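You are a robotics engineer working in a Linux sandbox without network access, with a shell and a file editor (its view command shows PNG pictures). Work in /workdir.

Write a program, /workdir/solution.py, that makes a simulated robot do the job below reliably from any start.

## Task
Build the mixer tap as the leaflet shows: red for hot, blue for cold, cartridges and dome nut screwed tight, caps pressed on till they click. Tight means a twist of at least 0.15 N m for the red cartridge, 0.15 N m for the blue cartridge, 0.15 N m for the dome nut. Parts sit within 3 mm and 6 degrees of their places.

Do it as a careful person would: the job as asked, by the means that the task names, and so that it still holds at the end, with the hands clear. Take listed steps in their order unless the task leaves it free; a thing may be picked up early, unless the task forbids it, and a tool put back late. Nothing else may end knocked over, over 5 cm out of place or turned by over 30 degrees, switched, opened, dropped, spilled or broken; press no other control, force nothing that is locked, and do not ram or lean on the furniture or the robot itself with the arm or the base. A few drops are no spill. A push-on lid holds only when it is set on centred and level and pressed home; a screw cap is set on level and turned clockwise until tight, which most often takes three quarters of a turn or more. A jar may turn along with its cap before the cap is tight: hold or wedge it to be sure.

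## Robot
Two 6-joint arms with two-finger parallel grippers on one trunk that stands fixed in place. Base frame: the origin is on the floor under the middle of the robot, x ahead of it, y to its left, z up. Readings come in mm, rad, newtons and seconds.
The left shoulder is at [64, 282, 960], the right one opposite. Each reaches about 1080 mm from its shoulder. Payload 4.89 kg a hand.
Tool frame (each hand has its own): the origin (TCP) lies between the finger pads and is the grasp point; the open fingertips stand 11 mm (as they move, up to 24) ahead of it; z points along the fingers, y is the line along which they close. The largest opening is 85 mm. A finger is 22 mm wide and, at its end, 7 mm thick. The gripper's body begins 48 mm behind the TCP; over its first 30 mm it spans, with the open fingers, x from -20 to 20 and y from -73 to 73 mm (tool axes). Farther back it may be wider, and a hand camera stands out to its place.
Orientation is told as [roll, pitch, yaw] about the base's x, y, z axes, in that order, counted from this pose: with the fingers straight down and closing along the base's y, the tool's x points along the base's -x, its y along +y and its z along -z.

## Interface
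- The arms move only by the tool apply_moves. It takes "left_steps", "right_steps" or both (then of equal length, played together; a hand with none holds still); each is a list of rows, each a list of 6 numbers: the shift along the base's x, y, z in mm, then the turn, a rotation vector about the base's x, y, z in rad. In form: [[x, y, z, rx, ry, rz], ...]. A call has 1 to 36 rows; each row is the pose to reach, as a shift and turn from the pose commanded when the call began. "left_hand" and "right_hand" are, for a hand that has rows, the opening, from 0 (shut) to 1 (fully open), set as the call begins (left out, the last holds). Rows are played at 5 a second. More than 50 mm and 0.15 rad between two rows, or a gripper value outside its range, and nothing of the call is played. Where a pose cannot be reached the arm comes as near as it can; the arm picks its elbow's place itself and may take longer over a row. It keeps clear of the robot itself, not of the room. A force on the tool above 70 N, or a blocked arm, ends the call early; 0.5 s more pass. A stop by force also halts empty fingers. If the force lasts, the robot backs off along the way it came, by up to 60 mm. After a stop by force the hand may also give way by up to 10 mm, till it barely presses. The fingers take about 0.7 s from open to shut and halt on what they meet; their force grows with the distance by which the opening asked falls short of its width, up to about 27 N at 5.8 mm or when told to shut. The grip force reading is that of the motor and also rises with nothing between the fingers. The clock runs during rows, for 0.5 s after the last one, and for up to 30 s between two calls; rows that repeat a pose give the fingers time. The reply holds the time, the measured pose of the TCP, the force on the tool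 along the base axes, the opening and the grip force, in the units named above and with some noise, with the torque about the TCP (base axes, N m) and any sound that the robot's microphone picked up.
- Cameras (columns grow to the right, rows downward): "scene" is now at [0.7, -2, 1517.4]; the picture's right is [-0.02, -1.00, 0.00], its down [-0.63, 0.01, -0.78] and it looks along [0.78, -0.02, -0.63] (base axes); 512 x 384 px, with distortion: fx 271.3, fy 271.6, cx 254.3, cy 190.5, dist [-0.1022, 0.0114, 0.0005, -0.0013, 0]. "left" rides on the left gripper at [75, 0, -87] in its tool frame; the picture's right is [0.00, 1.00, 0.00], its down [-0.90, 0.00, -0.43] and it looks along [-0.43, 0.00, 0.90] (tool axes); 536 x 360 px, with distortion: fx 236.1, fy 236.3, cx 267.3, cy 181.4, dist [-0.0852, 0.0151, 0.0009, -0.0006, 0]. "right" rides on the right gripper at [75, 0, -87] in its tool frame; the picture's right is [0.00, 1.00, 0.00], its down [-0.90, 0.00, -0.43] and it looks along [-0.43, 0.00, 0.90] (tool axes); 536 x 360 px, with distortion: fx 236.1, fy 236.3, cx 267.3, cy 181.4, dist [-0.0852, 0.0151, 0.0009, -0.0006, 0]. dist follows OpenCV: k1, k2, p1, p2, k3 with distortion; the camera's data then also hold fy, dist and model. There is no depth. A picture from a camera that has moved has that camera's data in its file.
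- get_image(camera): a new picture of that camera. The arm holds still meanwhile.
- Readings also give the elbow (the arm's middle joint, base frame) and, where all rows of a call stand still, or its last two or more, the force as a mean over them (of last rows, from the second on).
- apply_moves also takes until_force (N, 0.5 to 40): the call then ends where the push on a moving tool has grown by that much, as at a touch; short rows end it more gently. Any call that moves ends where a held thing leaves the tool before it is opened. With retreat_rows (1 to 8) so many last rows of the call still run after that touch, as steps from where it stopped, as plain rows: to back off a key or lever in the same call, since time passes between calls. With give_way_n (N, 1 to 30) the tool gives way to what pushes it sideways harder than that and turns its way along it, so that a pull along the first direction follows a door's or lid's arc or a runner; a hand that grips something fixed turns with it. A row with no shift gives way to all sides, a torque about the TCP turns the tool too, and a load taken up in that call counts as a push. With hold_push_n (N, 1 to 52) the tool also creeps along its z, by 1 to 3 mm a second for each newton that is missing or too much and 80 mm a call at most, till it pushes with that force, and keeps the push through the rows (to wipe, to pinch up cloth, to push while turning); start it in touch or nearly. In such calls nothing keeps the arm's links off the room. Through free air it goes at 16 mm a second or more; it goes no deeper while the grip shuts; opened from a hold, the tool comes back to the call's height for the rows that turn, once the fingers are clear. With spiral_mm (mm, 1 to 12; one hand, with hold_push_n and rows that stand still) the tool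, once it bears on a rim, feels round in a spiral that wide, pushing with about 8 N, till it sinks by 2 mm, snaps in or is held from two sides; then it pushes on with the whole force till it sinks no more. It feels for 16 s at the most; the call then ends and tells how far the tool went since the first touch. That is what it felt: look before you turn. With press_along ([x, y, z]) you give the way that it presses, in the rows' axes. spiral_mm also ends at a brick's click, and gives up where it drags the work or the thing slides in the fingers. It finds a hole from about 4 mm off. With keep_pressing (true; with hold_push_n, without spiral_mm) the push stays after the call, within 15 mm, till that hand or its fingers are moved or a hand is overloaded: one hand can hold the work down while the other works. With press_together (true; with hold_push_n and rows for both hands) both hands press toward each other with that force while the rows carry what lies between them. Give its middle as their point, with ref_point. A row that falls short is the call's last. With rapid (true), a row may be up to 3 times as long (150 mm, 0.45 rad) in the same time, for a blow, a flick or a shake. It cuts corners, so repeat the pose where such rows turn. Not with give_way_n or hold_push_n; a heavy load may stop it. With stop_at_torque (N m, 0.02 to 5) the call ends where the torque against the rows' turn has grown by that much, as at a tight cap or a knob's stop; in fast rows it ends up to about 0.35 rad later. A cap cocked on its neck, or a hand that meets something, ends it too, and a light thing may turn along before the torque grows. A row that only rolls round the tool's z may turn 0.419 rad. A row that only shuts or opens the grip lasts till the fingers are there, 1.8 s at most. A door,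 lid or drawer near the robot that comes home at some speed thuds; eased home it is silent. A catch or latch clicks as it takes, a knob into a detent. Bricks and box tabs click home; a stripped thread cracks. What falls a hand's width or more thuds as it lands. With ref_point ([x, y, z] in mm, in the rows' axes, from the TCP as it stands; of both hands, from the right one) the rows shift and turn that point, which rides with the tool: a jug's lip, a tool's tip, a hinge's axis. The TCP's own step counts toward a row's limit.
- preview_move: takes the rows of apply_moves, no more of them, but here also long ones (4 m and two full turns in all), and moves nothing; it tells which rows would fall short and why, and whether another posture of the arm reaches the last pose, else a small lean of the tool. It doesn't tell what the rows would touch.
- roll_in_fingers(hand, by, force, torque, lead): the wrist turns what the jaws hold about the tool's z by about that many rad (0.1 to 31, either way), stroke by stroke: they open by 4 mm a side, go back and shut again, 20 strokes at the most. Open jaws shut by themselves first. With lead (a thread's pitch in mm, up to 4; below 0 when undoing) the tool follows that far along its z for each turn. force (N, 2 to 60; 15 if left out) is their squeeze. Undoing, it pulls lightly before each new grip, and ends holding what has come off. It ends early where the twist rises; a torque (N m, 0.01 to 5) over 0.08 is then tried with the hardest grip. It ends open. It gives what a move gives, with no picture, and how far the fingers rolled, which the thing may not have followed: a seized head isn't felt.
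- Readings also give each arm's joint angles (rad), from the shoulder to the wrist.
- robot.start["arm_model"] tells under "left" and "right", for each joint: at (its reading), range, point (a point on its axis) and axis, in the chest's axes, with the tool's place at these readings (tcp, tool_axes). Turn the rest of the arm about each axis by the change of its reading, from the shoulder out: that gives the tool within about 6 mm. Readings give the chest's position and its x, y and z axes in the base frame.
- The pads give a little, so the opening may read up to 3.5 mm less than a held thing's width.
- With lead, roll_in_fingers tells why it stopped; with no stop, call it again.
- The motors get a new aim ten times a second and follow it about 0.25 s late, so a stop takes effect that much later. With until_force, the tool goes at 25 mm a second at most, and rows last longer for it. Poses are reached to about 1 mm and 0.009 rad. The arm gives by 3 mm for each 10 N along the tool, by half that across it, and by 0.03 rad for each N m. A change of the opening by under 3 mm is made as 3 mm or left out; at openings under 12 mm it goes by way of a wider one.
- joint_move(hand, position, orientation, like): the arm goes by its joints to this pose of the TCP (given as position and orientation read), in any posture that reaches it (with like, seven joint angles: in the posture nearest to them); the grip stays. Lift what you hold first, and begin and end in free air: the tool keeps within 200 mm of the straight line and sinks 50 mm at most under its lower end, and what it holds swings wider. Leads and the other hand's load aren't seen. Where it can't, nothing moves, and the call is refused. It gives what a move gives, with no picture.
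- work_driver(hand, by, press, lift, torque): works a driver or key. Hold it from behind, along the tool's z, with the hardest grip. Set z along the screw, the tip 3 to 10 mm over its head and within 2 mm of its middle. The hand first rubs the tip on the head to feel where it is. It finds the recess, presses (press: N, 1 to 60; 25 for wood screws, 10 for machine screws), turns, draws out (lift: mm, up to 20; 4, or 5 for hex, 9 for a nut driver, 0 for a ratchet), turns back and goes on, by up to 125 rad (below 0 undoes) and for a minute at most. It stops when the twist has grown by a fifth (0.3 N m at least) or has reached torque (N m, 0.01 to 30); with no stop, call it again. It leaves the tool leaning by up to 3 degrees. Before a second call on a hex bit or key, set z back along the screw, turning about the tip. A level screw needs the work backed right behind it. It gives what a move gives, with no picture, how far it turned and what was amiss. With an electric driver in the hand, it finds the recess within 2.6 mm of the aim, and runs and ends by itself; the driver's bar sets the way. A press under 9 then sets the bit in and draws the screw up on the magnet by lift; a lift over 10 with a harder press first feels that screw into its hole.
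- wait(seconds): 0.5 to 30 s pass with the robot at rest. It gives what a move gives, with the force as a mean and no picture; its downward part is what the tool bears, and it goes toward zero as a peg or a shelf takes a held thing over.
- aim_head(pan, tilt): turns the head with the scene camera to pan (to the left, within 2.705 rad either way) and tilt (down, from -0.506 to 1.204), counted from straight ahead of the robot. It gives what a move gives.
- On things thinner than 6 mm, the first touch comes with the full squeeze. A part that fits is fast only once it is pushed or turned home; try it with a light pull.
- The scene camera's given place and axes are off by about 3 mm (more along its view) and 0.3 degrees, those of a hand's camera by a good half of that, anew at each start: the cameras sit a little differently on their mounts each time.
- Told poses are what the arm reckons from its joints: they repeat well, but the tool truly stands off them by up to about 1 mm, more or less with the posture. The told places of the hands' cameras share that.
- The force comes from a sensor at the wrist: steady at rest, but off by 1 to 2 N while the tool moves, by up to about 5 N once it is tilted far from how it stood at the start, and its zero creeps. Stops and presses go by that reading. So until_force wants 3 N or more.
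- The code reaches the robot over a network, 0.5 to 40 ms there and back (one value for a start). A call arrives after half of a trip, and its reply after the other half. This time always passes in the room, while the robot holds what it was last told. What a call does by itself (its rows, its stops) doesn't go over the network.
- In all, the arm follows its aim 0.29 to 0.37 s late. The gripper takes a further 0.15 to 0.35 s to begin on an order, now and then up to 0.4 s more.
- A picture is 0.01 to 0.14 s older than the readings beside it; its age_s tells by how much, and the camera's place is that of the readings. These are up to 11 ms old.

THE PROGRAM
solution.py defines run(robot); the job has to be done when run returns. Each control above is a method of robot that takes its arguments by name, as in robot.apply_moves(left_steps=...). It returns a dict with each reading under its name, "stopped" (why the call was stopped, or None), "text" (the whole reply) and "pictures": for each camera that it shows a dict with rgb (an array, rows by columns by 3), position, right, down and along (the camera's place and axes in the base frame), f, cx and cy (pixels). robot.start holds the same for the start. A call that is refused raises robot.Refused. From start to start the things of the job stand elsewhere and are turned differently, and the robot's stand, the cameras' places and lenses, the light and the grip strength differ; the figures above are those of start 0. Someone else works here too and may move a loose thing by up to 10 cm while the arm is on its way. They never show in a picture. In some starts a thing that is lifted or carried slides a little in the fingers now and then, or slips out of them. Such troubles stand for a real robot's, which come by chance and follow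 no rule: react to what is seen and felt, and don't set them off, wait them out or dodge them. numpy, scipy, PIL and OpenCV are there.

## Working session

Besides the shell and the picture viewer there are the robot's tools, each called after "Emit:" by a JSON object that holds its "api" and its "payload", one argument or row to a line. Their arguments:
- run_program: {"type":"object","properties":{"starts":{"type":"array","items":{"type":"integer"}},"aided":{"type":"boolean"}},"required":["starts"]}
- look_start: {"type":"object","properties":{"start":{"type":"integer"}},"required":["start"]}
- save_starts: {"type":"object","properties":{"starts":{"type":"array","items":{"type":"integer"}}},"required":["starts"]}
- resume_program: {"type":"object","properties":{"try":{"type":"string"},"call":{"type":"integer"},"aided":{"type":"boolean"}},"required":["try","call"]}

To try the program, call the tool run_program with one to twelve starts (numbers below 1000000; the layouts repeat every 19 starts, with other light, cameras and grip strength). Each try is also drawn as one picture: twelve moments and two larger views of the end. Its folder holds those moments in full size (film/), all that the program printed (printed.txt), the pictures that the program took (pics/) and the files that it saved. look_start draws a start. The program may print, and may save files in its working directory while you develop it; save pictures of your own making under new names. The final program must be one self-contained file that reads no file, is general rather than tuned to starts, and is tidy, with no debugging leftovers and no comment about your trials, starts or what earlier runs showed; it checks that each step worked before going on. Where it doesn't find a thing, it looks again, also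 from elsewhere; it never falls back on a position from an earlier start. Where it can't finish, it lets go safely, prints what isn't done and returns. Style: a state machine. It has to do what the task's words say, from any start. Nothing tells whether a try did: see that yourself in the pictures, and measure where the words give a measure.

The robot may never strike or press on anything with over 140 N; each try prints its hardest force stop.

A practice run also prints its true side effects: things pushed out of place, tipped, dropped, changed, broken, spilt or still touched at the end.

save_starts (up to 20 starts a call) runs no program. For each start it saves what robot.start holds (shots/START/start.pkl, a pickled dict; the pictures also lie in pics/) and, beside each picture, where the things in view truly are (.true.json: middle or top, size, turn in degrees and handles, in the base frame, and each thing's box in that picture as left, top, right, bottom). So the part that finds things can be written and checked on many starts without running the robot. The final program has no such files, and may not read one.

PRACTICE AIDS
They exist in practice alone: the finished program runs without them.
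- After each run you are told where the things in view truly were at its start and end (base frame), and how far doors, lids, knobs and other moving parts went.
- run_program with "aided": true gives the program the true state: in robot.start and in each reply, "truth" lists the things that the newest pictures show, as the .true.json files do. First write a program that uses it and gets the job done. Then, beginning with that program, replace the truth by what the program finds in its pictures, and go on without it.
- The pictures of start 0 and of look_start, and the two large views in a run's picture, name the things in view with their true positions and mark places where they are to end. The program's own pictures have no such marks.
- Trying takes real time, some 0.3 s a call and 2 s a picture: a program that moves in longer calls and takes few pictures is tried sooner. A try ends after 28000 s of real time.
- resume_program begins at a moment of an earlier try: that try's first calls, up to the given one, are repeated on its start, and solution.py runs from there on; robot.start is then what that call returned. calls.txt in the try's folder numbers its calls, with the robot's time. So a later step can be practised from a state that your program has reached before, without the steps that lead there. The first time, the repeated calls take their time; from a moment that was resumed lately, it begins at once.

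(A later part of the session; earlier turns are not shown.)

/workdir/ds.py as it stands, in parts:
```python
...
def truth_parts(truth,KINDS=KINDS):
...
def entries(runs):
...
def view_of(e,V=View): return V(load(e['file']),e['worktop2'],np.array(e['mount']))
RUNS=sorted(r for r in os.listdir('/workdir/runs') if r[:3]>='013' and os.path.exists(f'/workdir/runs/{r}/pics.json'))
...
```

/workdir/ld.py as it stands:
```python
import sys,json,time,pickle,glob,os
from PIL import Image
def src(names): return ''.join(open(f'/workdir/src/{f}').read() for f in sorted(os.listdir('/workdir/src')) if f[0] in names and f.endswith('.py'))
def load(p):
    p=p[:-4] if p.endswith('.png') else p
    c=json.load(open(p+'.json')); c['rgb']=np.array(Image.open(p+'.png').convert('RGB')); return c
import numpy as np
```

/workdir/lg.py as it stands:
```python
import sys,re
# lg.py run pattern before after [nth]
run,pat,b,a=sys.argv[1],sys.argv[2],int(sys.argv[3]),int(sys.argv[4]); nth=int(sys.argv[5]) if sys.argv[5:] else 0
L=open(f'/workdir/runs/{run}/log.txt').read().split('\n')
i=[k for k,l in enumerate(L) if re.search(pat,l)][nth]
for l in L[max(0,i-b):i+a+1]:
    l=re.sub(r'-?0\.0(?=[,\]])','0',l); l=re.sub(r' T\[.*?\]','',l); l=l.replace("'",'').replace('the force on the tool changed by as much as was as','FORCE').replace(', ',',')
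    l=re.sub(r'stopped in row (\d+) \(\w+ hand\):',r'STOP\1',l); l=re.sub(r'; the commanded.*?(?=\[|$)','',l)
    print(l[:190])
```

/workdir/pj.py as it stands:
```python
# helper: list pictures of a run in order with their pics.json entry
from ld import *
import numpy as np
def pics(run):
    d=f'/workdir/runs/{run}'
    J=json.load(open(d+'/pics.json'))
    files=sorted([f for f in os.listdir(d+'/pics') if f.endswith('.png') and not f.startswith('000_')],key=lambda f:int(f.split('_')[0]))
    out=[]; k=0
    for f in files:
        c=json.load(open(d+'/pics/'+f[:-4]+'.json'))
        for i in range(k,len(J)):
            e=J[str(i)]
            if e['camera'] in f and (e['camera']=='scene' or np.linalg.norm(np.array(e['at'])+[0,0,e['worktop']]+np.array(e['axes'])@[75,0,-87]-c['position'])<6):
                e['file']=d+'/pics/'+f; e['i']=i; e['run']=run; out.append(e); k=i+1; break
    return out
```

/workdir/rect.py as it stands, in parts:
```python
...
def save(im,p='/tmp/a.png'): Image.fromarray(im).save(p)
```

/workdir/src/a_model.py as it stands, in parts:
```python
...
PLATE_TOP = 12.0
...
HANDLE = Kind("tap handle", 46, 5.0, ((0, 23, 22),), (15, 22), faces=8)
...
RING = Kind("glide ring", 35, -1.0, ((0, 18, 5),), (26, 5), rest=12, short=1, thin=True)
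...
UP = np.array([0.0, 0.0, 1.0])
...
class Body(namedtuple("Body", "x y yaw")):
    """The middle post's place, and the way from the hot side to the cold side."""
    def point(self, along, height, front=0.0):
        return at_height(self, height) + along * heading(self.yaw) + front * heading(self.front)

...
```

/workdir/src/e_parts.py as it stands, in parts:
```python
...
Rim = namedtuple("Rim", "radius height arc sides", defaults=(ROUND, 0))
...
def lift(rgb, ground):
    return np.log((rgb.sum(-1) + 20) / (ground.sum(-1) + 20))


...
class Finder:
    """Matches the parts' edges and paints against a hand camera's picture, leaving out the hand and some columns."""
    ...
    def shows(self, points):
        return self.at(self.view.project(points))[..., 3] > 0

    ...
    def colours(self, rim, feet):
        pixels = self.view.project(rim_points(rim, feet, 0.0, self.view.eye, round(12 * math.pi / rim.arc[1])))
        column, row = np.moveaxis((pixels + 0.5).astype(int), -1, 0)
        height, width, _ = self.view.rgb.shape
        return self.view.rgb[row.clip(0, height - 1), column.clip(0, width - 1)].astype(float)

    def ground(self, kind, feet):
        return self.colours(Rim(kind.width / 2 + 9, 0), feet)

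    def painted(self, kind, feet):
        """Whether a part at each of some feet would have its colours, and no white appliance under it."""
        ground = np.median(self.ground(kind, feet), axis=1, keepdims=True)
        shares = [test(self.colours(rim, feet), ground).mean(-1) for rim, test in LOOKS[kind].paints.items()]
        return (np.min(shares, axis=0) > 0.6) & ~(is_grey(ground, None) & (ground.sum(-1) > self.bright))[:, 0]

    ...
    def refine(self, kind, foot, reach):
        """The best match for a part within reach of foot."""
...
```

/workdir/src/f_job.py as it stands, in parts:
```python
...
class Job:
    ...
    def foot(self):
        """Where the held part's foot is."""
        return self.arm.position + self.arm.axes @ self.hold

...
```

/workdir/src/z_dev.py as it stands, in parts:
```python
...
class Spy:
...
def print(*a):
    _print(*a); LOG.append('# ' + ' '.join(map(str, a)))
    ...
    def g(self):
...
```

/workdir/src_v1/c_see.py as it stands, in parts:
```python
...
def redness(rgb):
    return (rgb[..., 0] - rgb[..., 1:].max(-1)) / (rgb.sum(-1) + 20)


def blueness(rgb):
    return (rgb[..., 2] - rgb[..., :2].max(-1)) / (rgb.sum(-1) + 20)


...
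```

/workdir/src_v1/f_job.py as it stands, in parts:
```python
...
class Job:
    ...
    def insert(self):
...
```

```bash
cd /workdir; cat > /tmp/a.py <<'E'
import sys; sys.path.insert(0,'/workdir')
from ds import *
exec(src('e'))
from PIL import Image
ims=[]
for run,i in (('016_start25',44),('016_start25',45),('016_start29',12)):
    e=[e for e in entries([run]) if e['i']==i][0]; v=view_of(e); f=Finder(v,e['w'])
    ims.append(v.rgb)
    for t in truth_parts(e['truth']):
        if t.kind is HANDLE:
            feet=t.foot[None]; g=np.median(f.ground(HANDLE,feet),axis=1,keepdims=True); c=f.colours(Rim(12,21),feet)
            print(run,i,t.foot,'ground',g.ravel(),'bright',f.bright,'paint',np.median(c[0],0),'blue',np.median(blueness(c)).round(3),'red',np.median(redness(c)).round(3),'lift',np.median(lift(c,g)).round(2), f.painted(HANDLE,feet), f.refine(HANDLE,t.foot,2).score)
Image.fromarray(np.hstack(ims)).save('/tmp/a.png')
E
python /tmp/a.py
```

```text
016_start25 44 [786.  66.  78.] ground [45.  52.  42.5] bright 239.39999999999998 paint [38.5 37.  35. ] blue -0.044 red 0.014 lift -0.2 [False] 0.05449218293066523
016_start25 44 [773. 162.   4.] ground [45.  64.  49.5] bright 239.39999999999998 paint [174.5 167.5 146. ] blue -0.059 red 0.015 lift 1.04 [ True] 0.6282181458256706
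016_start25 45 [786.  66.  78.] ground [13.5 15.  12.5] bright 224.2 paint [13.5 16.5 15.5] blue -0.024 red -0.021 lift 0.09 [False] 0.0
016_start25 45 [773. 162.   4.] ground [43. 66. 52.] bright 224.2 paint [86.5 82.5 71. ] blue -0.063 red 0.016 lift 0.36 [False] 0.5690957122957809
016_start29 12 [785. 320.   4.] ground [39.  65.5 54. ] bright 311.59999999999997 paint [174.5 176.  163.5] blue -0.024 red -0.004 lift 1.1 [False] 0.678561459644045
016_start29 12 [785. 160.   4.] ground [49.5 80.  68.5] bright 311.59999999999997 paint [197.  198.5 185.5] blue -0.022 red -0.003 lift 1.01 [False] 0.6423377442965582
```

View /tmp/a.png

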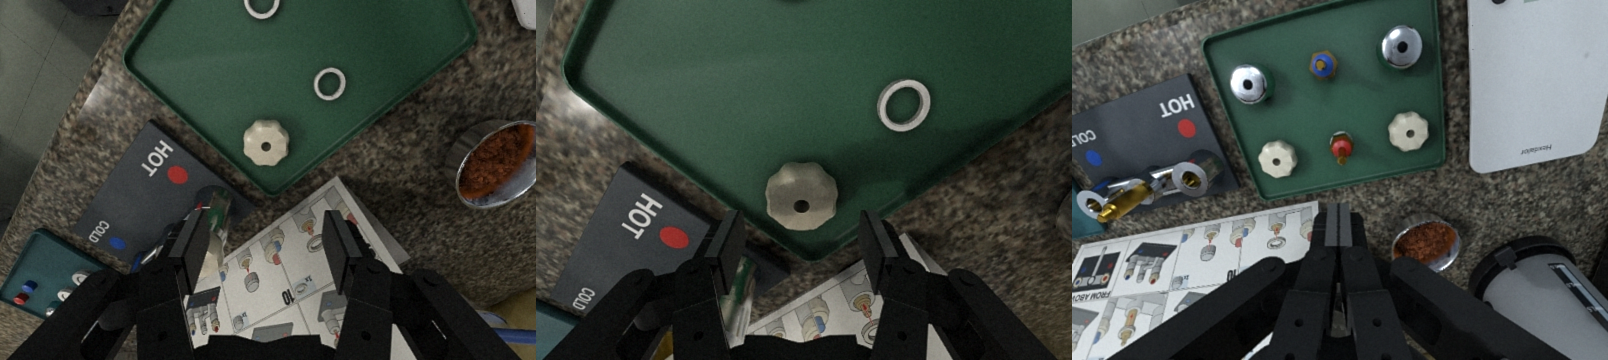

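```bash
cd /workdir; cat > /tmp/b.py <<'E'
import sys; sys.path.insert(0,'/workdir')
from ds import *
exec(src('e'))
np.set_printoptions(precision=3,suppress=True,linewidth=200)
for run in RUNS:
    E=entries([run]); 
    for cam in ('left','right'):
        pl=[]; hd=[]; rg=[]; cv=[]; se=[]
        for e in E:
            if e['camera']!=cam or e['body'] is None: continue
            if e['state'] not in('calibrate','survey','approach','pick'): continue
            v=view_of(e); b=Body(*e['body'])
            if e['state']=='calibrate':
                c=v.colours(np.array([[b.point(a,PLATE_TOP,f) for a in range(-40,41,8)] for f in (45,55,65)])).reshape(-1,3)
                pl.append(np.nanmedian(c,0))
            elif e['truth'] and (len(hd)<6 or len(rg)<6):
                f=Finder(v,e['w'])
                for t in truth_parts(e['truth']):
                    if t.foot[2]<20 and f.shows(t.foot[None]+10*UP)[0]:
                        if t.kind is HANDLE: hd.append(np.median(f.colours(Rim(12,21),t.foot[None])[0],0))
                        if t.kind is RING: rg.append(np.median(f.colours(Rim(14,5),t.foot[None])[0],0))
        def r(a): 
            if not len(a): return '      -        '
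            a=np.array(a); return f"{np.median(a[:,0]/a[:,1]):.3f} {np.median(a[:,2]/a[:,1]):.3f} {np.median(a[:,1]):3.0f}"
        if cam=='left' or rg: print(run,cam[0],'plate',r(pl),'handle',r(hd),'ring',r(rg), 'plate spread',np.ptp([p[2]/p[0] for p in pl]).round(3) if pl else '')
E
python /tmp/b.py 2>&1 | grep -v Warn
```

```text
013_start0 l plate       -         handle 1.007 0.848 144 ring 0.980 0.950 188 plate spread 
013_start0 r plate       -         handle 1.066 0.831 156 ring 1.035 0.918 188 plate spread 
013_start1 l plate       -         handle 1.042 0.889 164 ring 1.001 0.984 208 plate spread 
013_start1 r plate       -         handle 1.099 0.880 166 ring 1.056 0.968 199 plate spread 
013_start14 l plate       -         handle 1.048 0.854 152 ring 1.003 0.955 202 plate spread 
013_start14 r plate       -         handle 1.045 0.875 166 ring 1.010 0.959 218 plate spread 
013_start3 l plate       -         handle 1.135 0.820 137 ring 1.083 0.920 180 plate spread 
013_start3 r plate       -         handle 1.071 0.877 169 ring 1.030 0.968 187 plate spread 
013_start4 l plate       -         handle 1.032 0.880 170 ring 0.998 0.974 247 plate spread 
013_start4 r plate       -         handle 1.069 0.868 142 ring 1.036 0.959 194 plate spread 
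013_start5 l plate       -         handle 1.095 0.830 162 ring 1.061 0.935 212 plate spread 
013_start5 r plate       -         handle 1.073 0.841 151 ring 1.035 0.942 174 plate spread 
014_start0 l plate       -         handle 1.007 0.852 145 ring       -         plate spread 
014_start0 r plate       -         handle 1.067 0.836 154 ring 1.032 0.922 182 plate spread 
014_start14 l plate       -         handle 1.051 0.866 168 ring 1.009 0.955 206 plate spread 
014_start14 r plate       -         handle 1.046 0.869 168 ring 1.009 0.958 218 plate spread 
014_start2 l plate       -         handle 1.048 0.879 159 ring 1.003 0.979 188 plate spread 
014_start2 r plate       -         handle 1.025 0.854 152 ring 0.989 0.946 176 plate spread 
014_start3 l plate       -         handle 1.137 0.826 164 ring 1.090 0.919 178 plate spread 
014_start3 r plate       -         handle 1.070 0.875 172 ring 1.034 0.966 177 plate spread 
015_start1 l plate 0.924 1.052  63 handle 1.044 0.891 172 ring 1.000 0.985 202 plate spread 0.031
015_start1 r plate 0.981 1.039  55 handle 1.096 0.885 182 ring 1.052 0.966 164 plate spread 0.06
015_start15 l plate 0.906 1.107  63 handle 1.016 0.922 166 ring 0.985 1.013 141 plate spread 0.051
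015_start15 r plate 0.919 1.089  44 handle 1.031 0.914 121 ring 0.991 1.013 152 plate spread 0.036
015_start7 l plate 0.944 1.085  52 handle 1.057 0.893 129 ring 1.012 0.998 211 plate spread 0.045
015_start7 r plate 0.946 1.059  56 handle 1.056 0.889 146 ring 1.023 0.990 172 plate spread 0.044
016_start20 l plate 0.928 1.015  55 handle 1.052 0.855 161 ring 1.032 0.935 174 plate spread 0.044
016_start20 r plate 0.936 0.983  50 handle       -         ring 1.013 0.930 157 plate spread 0.042
016_start21 l plate 0.909 1.029  57 handle 1.027 0.876 177 ring 0.997 0.957 211 plate spread 0.039
016_start21 r plate 0.888 1.039  58 handle 0.994 0.871 131 ring 0.967 0.973 157 plate spread 0.032
016_start22 l plate 0.983 1.021  59 handle 1.096 0.858 142 ring 1.056 0.961 140 plate spread 0.023
016_start22 r plate 0.967 1.031  47 handle 1.075 0.874 166 ring 1.036 0.969 157 plate spread 0.036
016_start23 l plate 0.935 1.057  46 handle 1.054 0.884 155 ring 1.015 0.971 205 plate spread 0.039
016_start23 r plate 0.904 1.056  49 handle 1.022 0.881 126 ring 0.982 0.977 192 plate spread 0.058
016_start24 l plate 0.923 1.045  48 handle 1.039 0.874 146 ring       -         plate spread 0.026
016_start24 r plate 0.971 1.006  64 handle 1.071 0.836 146 ring 1.044 0.941 190 plate spread 0.026
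016_start25 l plate 0.936 1.026  59 handle 1.048 0.863 143 ring 1.006 0.962 164 plate spread 0.036
016_start25 r plate 0.867 1.057  63 handle 0.974 0.879 124 ring 0.947 0.983 202 plate spread 0.044
016_start26 l plate 0.934 1.075  51 handle 1.044 0.892 135 ring 1.007 0.993 210 plate spread 0.041
016_start26 r plate 0.918 1.051  54 handle 1.022 0.887 136 ring 0.991 0.976 156 plate spread 0.043
016_start27 l plate 0.918 1.037  61 handle 1.025 0.876 156 ring 1.000 0.973 150 plate spread 0.075
016_start27 r plate 0.909 1.107  54 handle 1.025 0.929 161 ring 0.991 1.024 172 plate spread 0.06
016_start28 l plate 0.942 0.984  64 handle 1.048 0.839 176 ring       -         plate spread 0.019
016_start28 r plate 1.031 0.938  46 handle 1.137 0.796 146 ring 1.097 0.888 164 plate spread 0.043
016_start29 l plate 0.877 1.114  64 handle 0.991 0.927 166 ring 0.951 1.023 204 plate spread 0.021
016_start29 r plate 0.885 1.107  48 handle 0.997 0.915 106 ring 0.971 1.012 172 plate spread 0.05
```

```bash
cd /workdir; for r in 016_start22 016_start26 015_start1; do echo; echo $r; python lg.py $r 'slipped' 9 1 | cut -c1-170; done; echo; python lg.py 016_start23 '== grip 11' 0 16 | cut -c1-170
```

```text
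016_start22
374 t841.4 r 2r [0.8,-0.4,-3.3,0,0,0]  > [779.6,-272.2,930.6] [-0.003,-0.242,-0.033] F[-0.2,0,-0.2] w50.8  
   right yaw 6.25 tilt 14 foot [ 785.1 -273.     4. ] 0.26
== grip 11 swivel spout
375 t843.3 r 6r [0,-0.1,-16.2,0,0,0] {until_force: 6} > [779.9,-272.3,914.0] [-0.003,-0.242,-0.033] F[-0.3,-0.3,-0.1] w50.8  
376 t844.7 r 1r [0,0,0,0,0,0] {right_hand: 0.0} > [779.9,-272.1,914.1] [-0.003,-0.242,-0.033] F[-0.3,0.4,0] w34.7  
377 t847.8 r 12r [-0.1,-0.1,40,0,0,0] {until_force: 8} > [780,-272.9,953.8] [0,-0.243,-0.033] F[-0.5,0,-2.8] w34.7  
== carry 11 swivel spout
378 t849.7 r 6r [0.4,-0.1,81.9,0,0,0]  > [780,-273.1,1035.7] [0,-0.243,-0.033] F[-0.4,0.3,-2.5] w34.7  
379 t853.0 r 19r [-74.0,173.7,-0.1,0,0,1.6]  > [706.2,-99.2,1036.0] [-0.003,-0.249,1.115] F[-0.7,0,-1.2] w0.0 STOP14 the held thing left the tool[heard: thud]
# Step 12,swivel spout: it slipped out of the fingers
== dropped 11 swivel spout

016_start26
188 t469.7 l 2r [-0.2,0.2,-3.0,0,0,0]  > [646.1,9.3,921.8] [0.001,-0.002,-0.352] F[-0.2,0.6,0.2] w59.6  
   left yaw -0.35 tilt 0 foot [645.5   9.2   4. ] 0.68
== grip 4 chrome cover
189 t472.1 l 9r [-0.1,0,-29.0,0,0,0] {until_force: 6} > [645.6,9.1,892.8] [0.001,-0.002,-0.352] F[-0.6,0.2,0.6] w59.6  
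190 t474.3 l 1r [0,0,0,0,0,0] {left_hand: 0.0} > [645.6,9.2,893.1] [0.003,-0.002,-0.352] F[-0.4,0.6,0.2] w42.4  
191 t475.9 l 5r [0,0,12.0,0,0,0] {until_force: 8} > [645.8,9.3,905.0] [0.003,-0.002,-0.352] F[0.3,0.6,-1.1] w42.4  
== carry 4 chrome cover
192 t478.0 l 7r [0.3,0.1,111.0,0,0,0]  > [645.4,9.0,1016.0] [0.003,-0.002,-0.352] F[-0.1,0,-1.3] w42.4  
193 t479.5 l 7r [-46.0,-259.7,-0.1,0,0,-0.3]  > [615.2,-164.9,1015.6] [0.006,0.002,-0.583] F[-0.7,0.1,0.2] w13.2 STOP5 the held thing left the tool[heard: thud]
# Step 5,chrome cover: it slipped out of the fingers
== dropped 4 chrome cover

015_start1
160 pic #33 blue cartridge [695.0,240,897.0] yaw 180.0 tilt 0 rel [ 4.4  0.4 67.8]
161 t363.4 l 2r [-0.3,0.6,-3.0,0,0,0.1]  > [693.5,240.8,962.0] [0,-0.089,-0.489] F[0,0.7,0] w42.0  
   left yaw 5.79 tilt 5 foot [695.5 239.9   4. ] 0.23
== grip 3 blue cartridge
162 t367.7 l 18r [-0.1,0.1,-64.0,0,0,0] {until_force: 6} > [693.4,240.9,898.1] [0,-0.089,-0.489] F[0.6,0.6,-0.2] w42.0  
163 t369.0 l 1r [0,0,0,0,0,0] {left_hand: 0.0} > [693.4,241.0,898.2] [0,-0.089,-0.489] F[0.5,0.8,0] w25.9  
164 t370.7 l 5r [0,0,12.0,0,0,0] {until_force: 8} > [693.3,240.9,909.7] [0,-0.089,-0.489] F[0.2,0.2,-2.5] w25.9  
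== carry 3 blue cartridge
165 t372.4 l 7r [0.1,-0.2,106.3,0,0,0]  > [693.2,241.0,1015.2] [0,-0.089,-0.489] F[0.1,0,-0.8] w0.0 STOP7 the held thing left the tool
# Step 4,blue cartridge: it slipped out of the fingers
== dropped 3 blue cartridge

== grip 11 swivel spout
372 t877.6 r 6r [0,0,-16.9,0,0,0] {until_force: 6} > [785.3,-481.3,915.5] [-0.005,0.004,-0.032] F[0.3,-0.7,0.5] w50.8  
373 t879.5 r 1r [0,0,0,0,0,0] {right_hand: 0.0} > [785.3,-481.7,915.7] [-0.005,0.003,-0.038] F[-0.2,-2.4,0.9] w34.8  
374 t882.6 r 12r [0.1,0,39.9,0,0,0] {until_force: 8} > [785.7,-481.8,955.1] [0.002,-0.002,-0.039] F[0.3,-0.8,-1.7] w34.8  
== carry 11 swivel spout
375 t884.5 r 6r [0,-0.5,82.6,0,0,0]  > [785.6,-481.9,1037.8] [0.004,-0.004,-0.039] F[0,-0.9,-2.1] w34.8  
376 t888.8 r 18r [-79.7,184.2,0,0,0,1.6]  > [706.2,-297.6,1037.9] [-0.002,-0.003,1.534] F[0.1,-0.6,-1.7] w34.8  
377 t890.8 r 6r [-79.7,184.3,-0.1,0,0,0]  > [626.0,-112.9,1038.3] [0.002,0.002,1.541] F[0,-1.2,-1.7] w34.8  
378 pic #61 swivel spout [560,-112.0,1022.0] yaw -91.0 tilt 1 rel [ 1.  66.  16.4]
== lower 11 swivel spout
379 t892.5 r 5r [159.9,0.1,-0.1,0,0,0]  > [786.4,-113.3,1037.1] [0.002,0.002,1.541] F[0.1,-0.5,-1.8] w34.8  
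380 t894.0 r 4r [-0.1,0,-10.9,0,0,0] {until_force: 5} > [786.3,-113.2,1027.0] [0.002,0.002,1.541] F[0.2,-0.6,-1.9] w34.8  
381 t902.0 r 35r [0,0,-52.3,0,0,0] {until_force: 5} > [786.1,-112.8,977.4] [0.004,0.002,1.541] F[-0.6,-0.7,3.4] w9.7 STOP35 FORCEked; the 
== seat 11 swivel spout
   [-0.3  0.2 14.7]
382 t908.8 r 4r [0,0,0,0,0,0] {hold_push_n: 10,spiral_mm: 4} > [785.9,-113.1,977.2] [-0.005,-0.01,1.541] F[-0.2,-0.7,0.6] w9.7 STOP4 it sank and bears again,or is held fr
# Step 12,swivel spout: it did not go in
```

```bash
cd /workdir; cat runs/016_start27/printed.txt | head; python lg.py 016_start27 'met something' 8 1 | cut -c1-175;  python lg.py 016_start27 'met something' 5 0 1 | cut -c1-175; python lg.py 016_start27 'met something' 5 0 2 | cut -c1-175; cat > /tmp/a.py <<'E'
import sys; sys.path.insert(0,'/workdir')
from ds import *
from PIL import Image
E=[e for e in entries(['016_start27']) if e['state']=='approach' and e['at'][2]<80]
print([e['i'] for e in E])
print([ (t['name'],t['centre'],t.get('size'),t.get('yaw')) for t in E[-1]['truth'] if 'tray' in t['name'] or 'cap' in t['name']])
Image.fromarray(np.hstack([(255*(view_of(e).rgb/255.)**.7).astype(np.uint8) for e in E[-3:]])).save('/tmp/a.png')
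E
python /tmp/a.py
```

```text
Step 2, rubber seal: it is not there on a closer look
Step 2, rubber seal: the fingers met something on the way down
Step 2, rubber seal: the fingers met something on the way down
Step 2, rubber seal: no hand can take it
Step 2, rubber seal: the fingers met something on the way down
Step 2, rubber seal: it can't be found
Not done: rubber seal, red cartridge, blue cartridge, chrome cover, chrome cover, tap handle, tap handle, red handle cap, blue handle cap, glide ring, swivel spout, glide ring, dome nut
76 t162.0 l 3r [-2.4,-0.5,0.1,0,0,-0.2]  > [606.6,-251.6,1012.8] [-0.002,-0.002,-1.051] F[0.1,0.4,0.3] w34.9  
77 t167.2 l 23r [0,0.1,-105.0,0,0,0] {until_force: 6} > [606.3,-251.2,908.0] [-0.001,-0.002,-1.049] F[0.8,0.3,0.1] w34.9  
78 pic #22 rubber seal [607.0,-251.0,868.0] yaw -178.0 tilt 0 rel [-0.1  0.7 40. ]
79 t168.5 l 2r [0,-0.4,-2.7,0,0,0]  > [606.5,-251.3,905.1] [-0.001,-0.002,-1.049] F[-0.3,0.3,0.1] w34.9  
   left yaw -1.05 tilt 0 foot [ 606.5 -251.7    4. ] 0.44
== grip 1 rubber seal
80 t170.1 l 5r [0,-0.1,-14.8,0,0,0] {until_force: 6} > [606.5,-251.3,895.1] [-0.003,0,-1.049] F[-0.2,0.8,1.4] w34.9 STOP5 FORCEked; the c 
81 t172.1 l 7r [0,0,117.7,0,0,0]  > [606.4,-250.7,1012.7] [-0.001,-0.002,-1.049] F[0.1,0.2,-0.3] w34.9  
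# Step 2,rubber seal: the fingers met something on the way down
== choose 1 rubber seal
87 t184.0 l 2r [0,0.2,-2.6,0,0,0]  > [607.5,-251.9,904.6] [0.002,0,-1.92] F[0.1,0.5,0.1] w34.9  
   left yaw -1.92 tilt 0 foot [ 606.7 -251.8    4. ] 0.48
== grip 1 rubber seal
88 t185.7 l 5r [-0.2,0,-14.7,0,0,0] {until_force: 6} > [607.4,-251.8,894.7] [0.002,-0.002,-1.92] F[0.4,0.1,2.0] w34.9 STOP5 FORCEked; the c 
89 t187.7 l 7r [0,0,118.1,0,0,0]  > [607.6,-251.4,1012.0] [0.003,0,-1.92] F[0.1,0.1,-0.6] w34.9  
# Step 2,rubber seal: the fingers met something on the way down
104 t221.1 l 2r [0,0.4,-2.2,0,0,0]  > [606.3,-252.1,905.6] [-0.004,0,-1.048] F[-0.6,0.2,0.1] w34.9  
   left yaw -1.05 tilt 0 foot [ 606.4 -251.6    4. ] 0.42
== grip 1 rubber seal
105 t222.8 l 5r [0,0.1,-15.3,0,0,0] {until_force: 6} > [606.4,-251.7,894.8] [-0.004,0,-1.048] F[0.3,0.3,1.0] w34.9 STOP5 FORCEked; the c 
106 t224.8 l 7r [0,0,118.0,0,0,0]  > [606.5,-251.4,1012.0] [-0.004,0,-1.048] F[-0.5,0.3,0] w34.9  
# Step 2,rubber seal: the fingers met something on the way down
[14, 19, 22, 24, 29]
[('red handle cap', [617.0, -339.0, 870.0], [19.0, 19.0, 13.0], 179.0), ('blue handle cap', [618.0, -284.0, 870.0], [19.0, 19.0, 13.0], 179.0), ('teal tray', [683.0, -255.0, 881.0], [250.0, 205.0, 42.0], -91.0)]
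```

View /tmp/a.png

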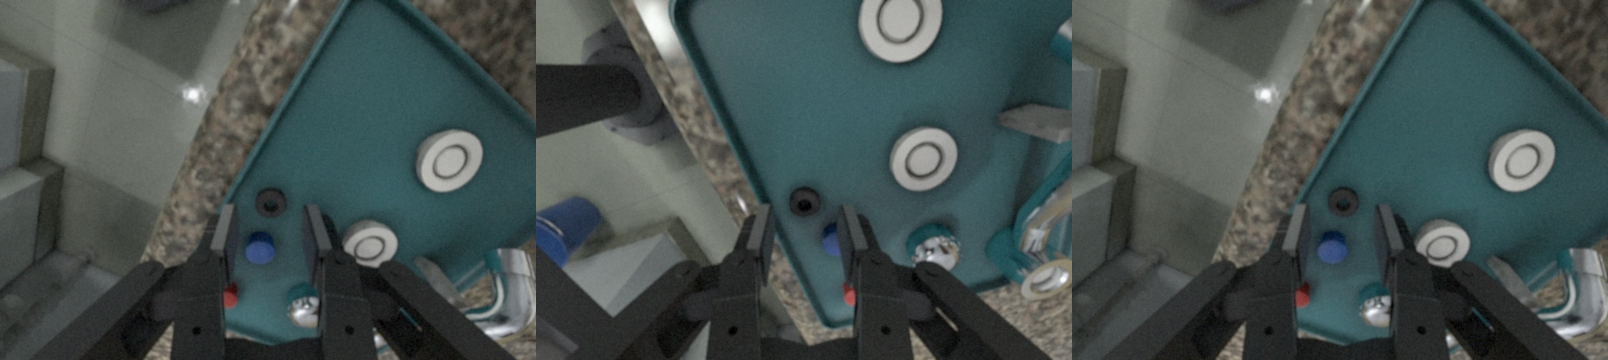

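```bash
cd /workdir; ls shots | tr '\n' ' '; python - <<'E'
import json,glob,os
for s in sorted(os.listdir('shots'),key=int):
    T=json.load(open(glob.glob(f'shots/{s}/pics/000_scene*.true.json')[0]))
    T=T if isinstance(T,list) else T.get('things',T)
    o=[(t['name'][:5],t['centre'][:2],t['size'],t.get('yaw')) for t in T if 'tray' in t['name']]
    b=[(t['centre'][:2],t.get('yaw')) for t in T if 'body' in t['name']]
    print(s,str(o).replace('.0',''),str(b).replace('.0',''))
print(T[0]); print([t['name'] for t in T])
E
python - <<'E'
import pickle,glob
s=pickle.load(open('/workdir/shots/0/start.pkl','rb'))
for j in s['arm_model']['left'].get('joints',[]) if isinstance(s['arm_model']['left'],dict) else s['arm_model']['left']: print(j)
E
```

```text
0 1 10 11 12 13 14 15 16 17 18 2 3 4 5 6 7 8 9 0 [] [([787, -81], -3)]
1 [] [([756, -18], -95)]
2 [('green', [682, 201], [250, 205, 12], -90)] [([676, -74], -175)]
3 [('teal ', [735, -186], [250, 205, 42], -92)] [([756, 78], -88)]
4 [] [([751, -113], -92)]
5 [] [([722, -67], -88)]
6 [('teal ', [740, -281], [250, 205, 42], -90)] [([752, -9], -89)]
7 [('green', [690, 90], [250, 205, 12], -90)] [([656, -205], 2)]
8 [('green', [678, 272], [250, 205, 12], -89)] [([657, 3], -2)]
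9 [('teal ', [688, -234], [250, 205, 42], -91)] [([707, 18], -88)]
10 [] [([743, -14], -88)]
11 [('teal ', [677, -313], [250, 205, 42], -90)] [([666, -15], -84)]
12 [] [([720, -66], -93)]
13 [] [([812, -28], -93)]
14 [] [([798, 35], -92)]
15 [('green', [727, 232], [250, 205, 12], -90)] [([734, -41], 175)]
16 [('teal ', [788, -362], [250, 205, 42], -91)] [([784, -61], -93)]
17 [] [([751, -122], -96)]
18 [('teal ', [782, -279], [250, 205, 42], -91)] [([812, -16], -93)]
{'name': 'mixer body', 'centre': [812.0, -16.0, 912.0], 'size': [210.0, 150.0, 105.0], 'yaw': -93.0, 'tilt': 0, 'foot_top_z': [860.0, 965.0], 'box': [224, 219, 277, 256]}
['mixer body', 'rubber seal', 'chrome cover', 'tap handle', 'glide ring', 'rubber seal', 'chrome cover', 'tap handle', 'glide ring', 'swivel spout', 'red cartridge', 'red handle cap', 'blue cartridge', 'blue handle cap', 'dome nut', 'teal tray']
```

```bash
cd /workdir; python - <<'E'
import pickle,glob,json
s=pickle.load(open('/workdir/shots/0/start.pkl','rb'))
print(s['arm_model'])
from pj import *
for run in sorted(os.listdir('runs')):
    if run<'015': continue
    J=json.load(open(f'runs/{run}/pics.json')); o={}
    for e in J.values():
        for t in e['truth'] or []:
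            if t['name'] not in o and not any(k in t['name'] for k in ('seal','cart','cover','handle','ring','spout','nut')): o[t['name']]=(t['centre'][:2],t['size'],t.get('yaw'))
    print(run,str(o).replace('.0','').replace("'",''))
E
```

```text
{'left': {'at': [-0.02845, 0.01606, 0.0, 1.55963, 1.57446, 1.5708, -0.02862], 'range': [[-2.96706, 2.96706], [-1.65806, 1.95477], [0.0, 0.0], [0.03491, 2.86234], [-1.15192, 4.76475], [-2.96706, 2.96706], [-3.05433, 3.05433]], 'point': [[60.0, 420.0, 0.0], [63.9, 282.1, 0.0], [63.9, 282.1, 0.0], [67.0, 413.2, 424.9], [458.9, 424.3, 423.1], [462.5, 297.4, 423.1], [562.3, 300.2, 322.9]], 'axis': [[0.0, 0.0, -1.0], [-0.0284, 0.9996, 0.0], [0.0, 0.0, 0.0], [-0.0284, 0.9996, 0.0], [0.0284, -0.9996, 0.0], [0.9996, 0.0284, -0.0011], [0.0011, 0.0, 1.0]], 'slides': [False, False, False, False, False, False, False], 'tcp': [562.1, 300.2, 180.9], 'tool_axes': [[-1.0, 0.0003, 0.0011], [0.0003, 1.0, 0.0], [-0.0011, 0.0, -1.0]]}, 'right': {'at': [0.01798, 0.11903, 0.0, 1.39714, 1.51687, 1.5708, 0.01815], 'range': [[-2.96706, 2.96706], [-1.65806, 1.95477], [0.0, 0.0], [0.03491, 2.86234], [-1.15192, 4.76475], [-2.96706, 2.96706], [-3.05433, 3.05433]], 'point': [[60.0, -420.0, 0.0], [57.5, -282.0, 0.0], [57.5, -282.0, 0.0], [110.3, -412.1, 422.0], [501.7, -405.1, 443.4], [499.4, -278.1, 443.4], [599.5, -276.3, 343.5]], 'axis': [[0.0, 0.0, 1.0], [-0.0179, 0.9998, 0.0], [0.0, 0.0, 0.0], [-0.0179, 0.9998, 0.0], [0.0179, -0.9998, 0.0], [-0.9998, -0.0179, -0.0007], [0.0007, 0.0, -1.0]], 'slides': [False, False, False, False, False, False, False], 'tcp': [599.6, -276.3, 201.4], 'tool_axes': [[-1.0, 0.0003, -0.0007], [0.0003, 1.0, 0.0], [0.0007, 0.0, -1.0]]}}Traceback (most recent call last):
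  File "<stdin>", line 10, in <module>
KeyError: 'size'
```

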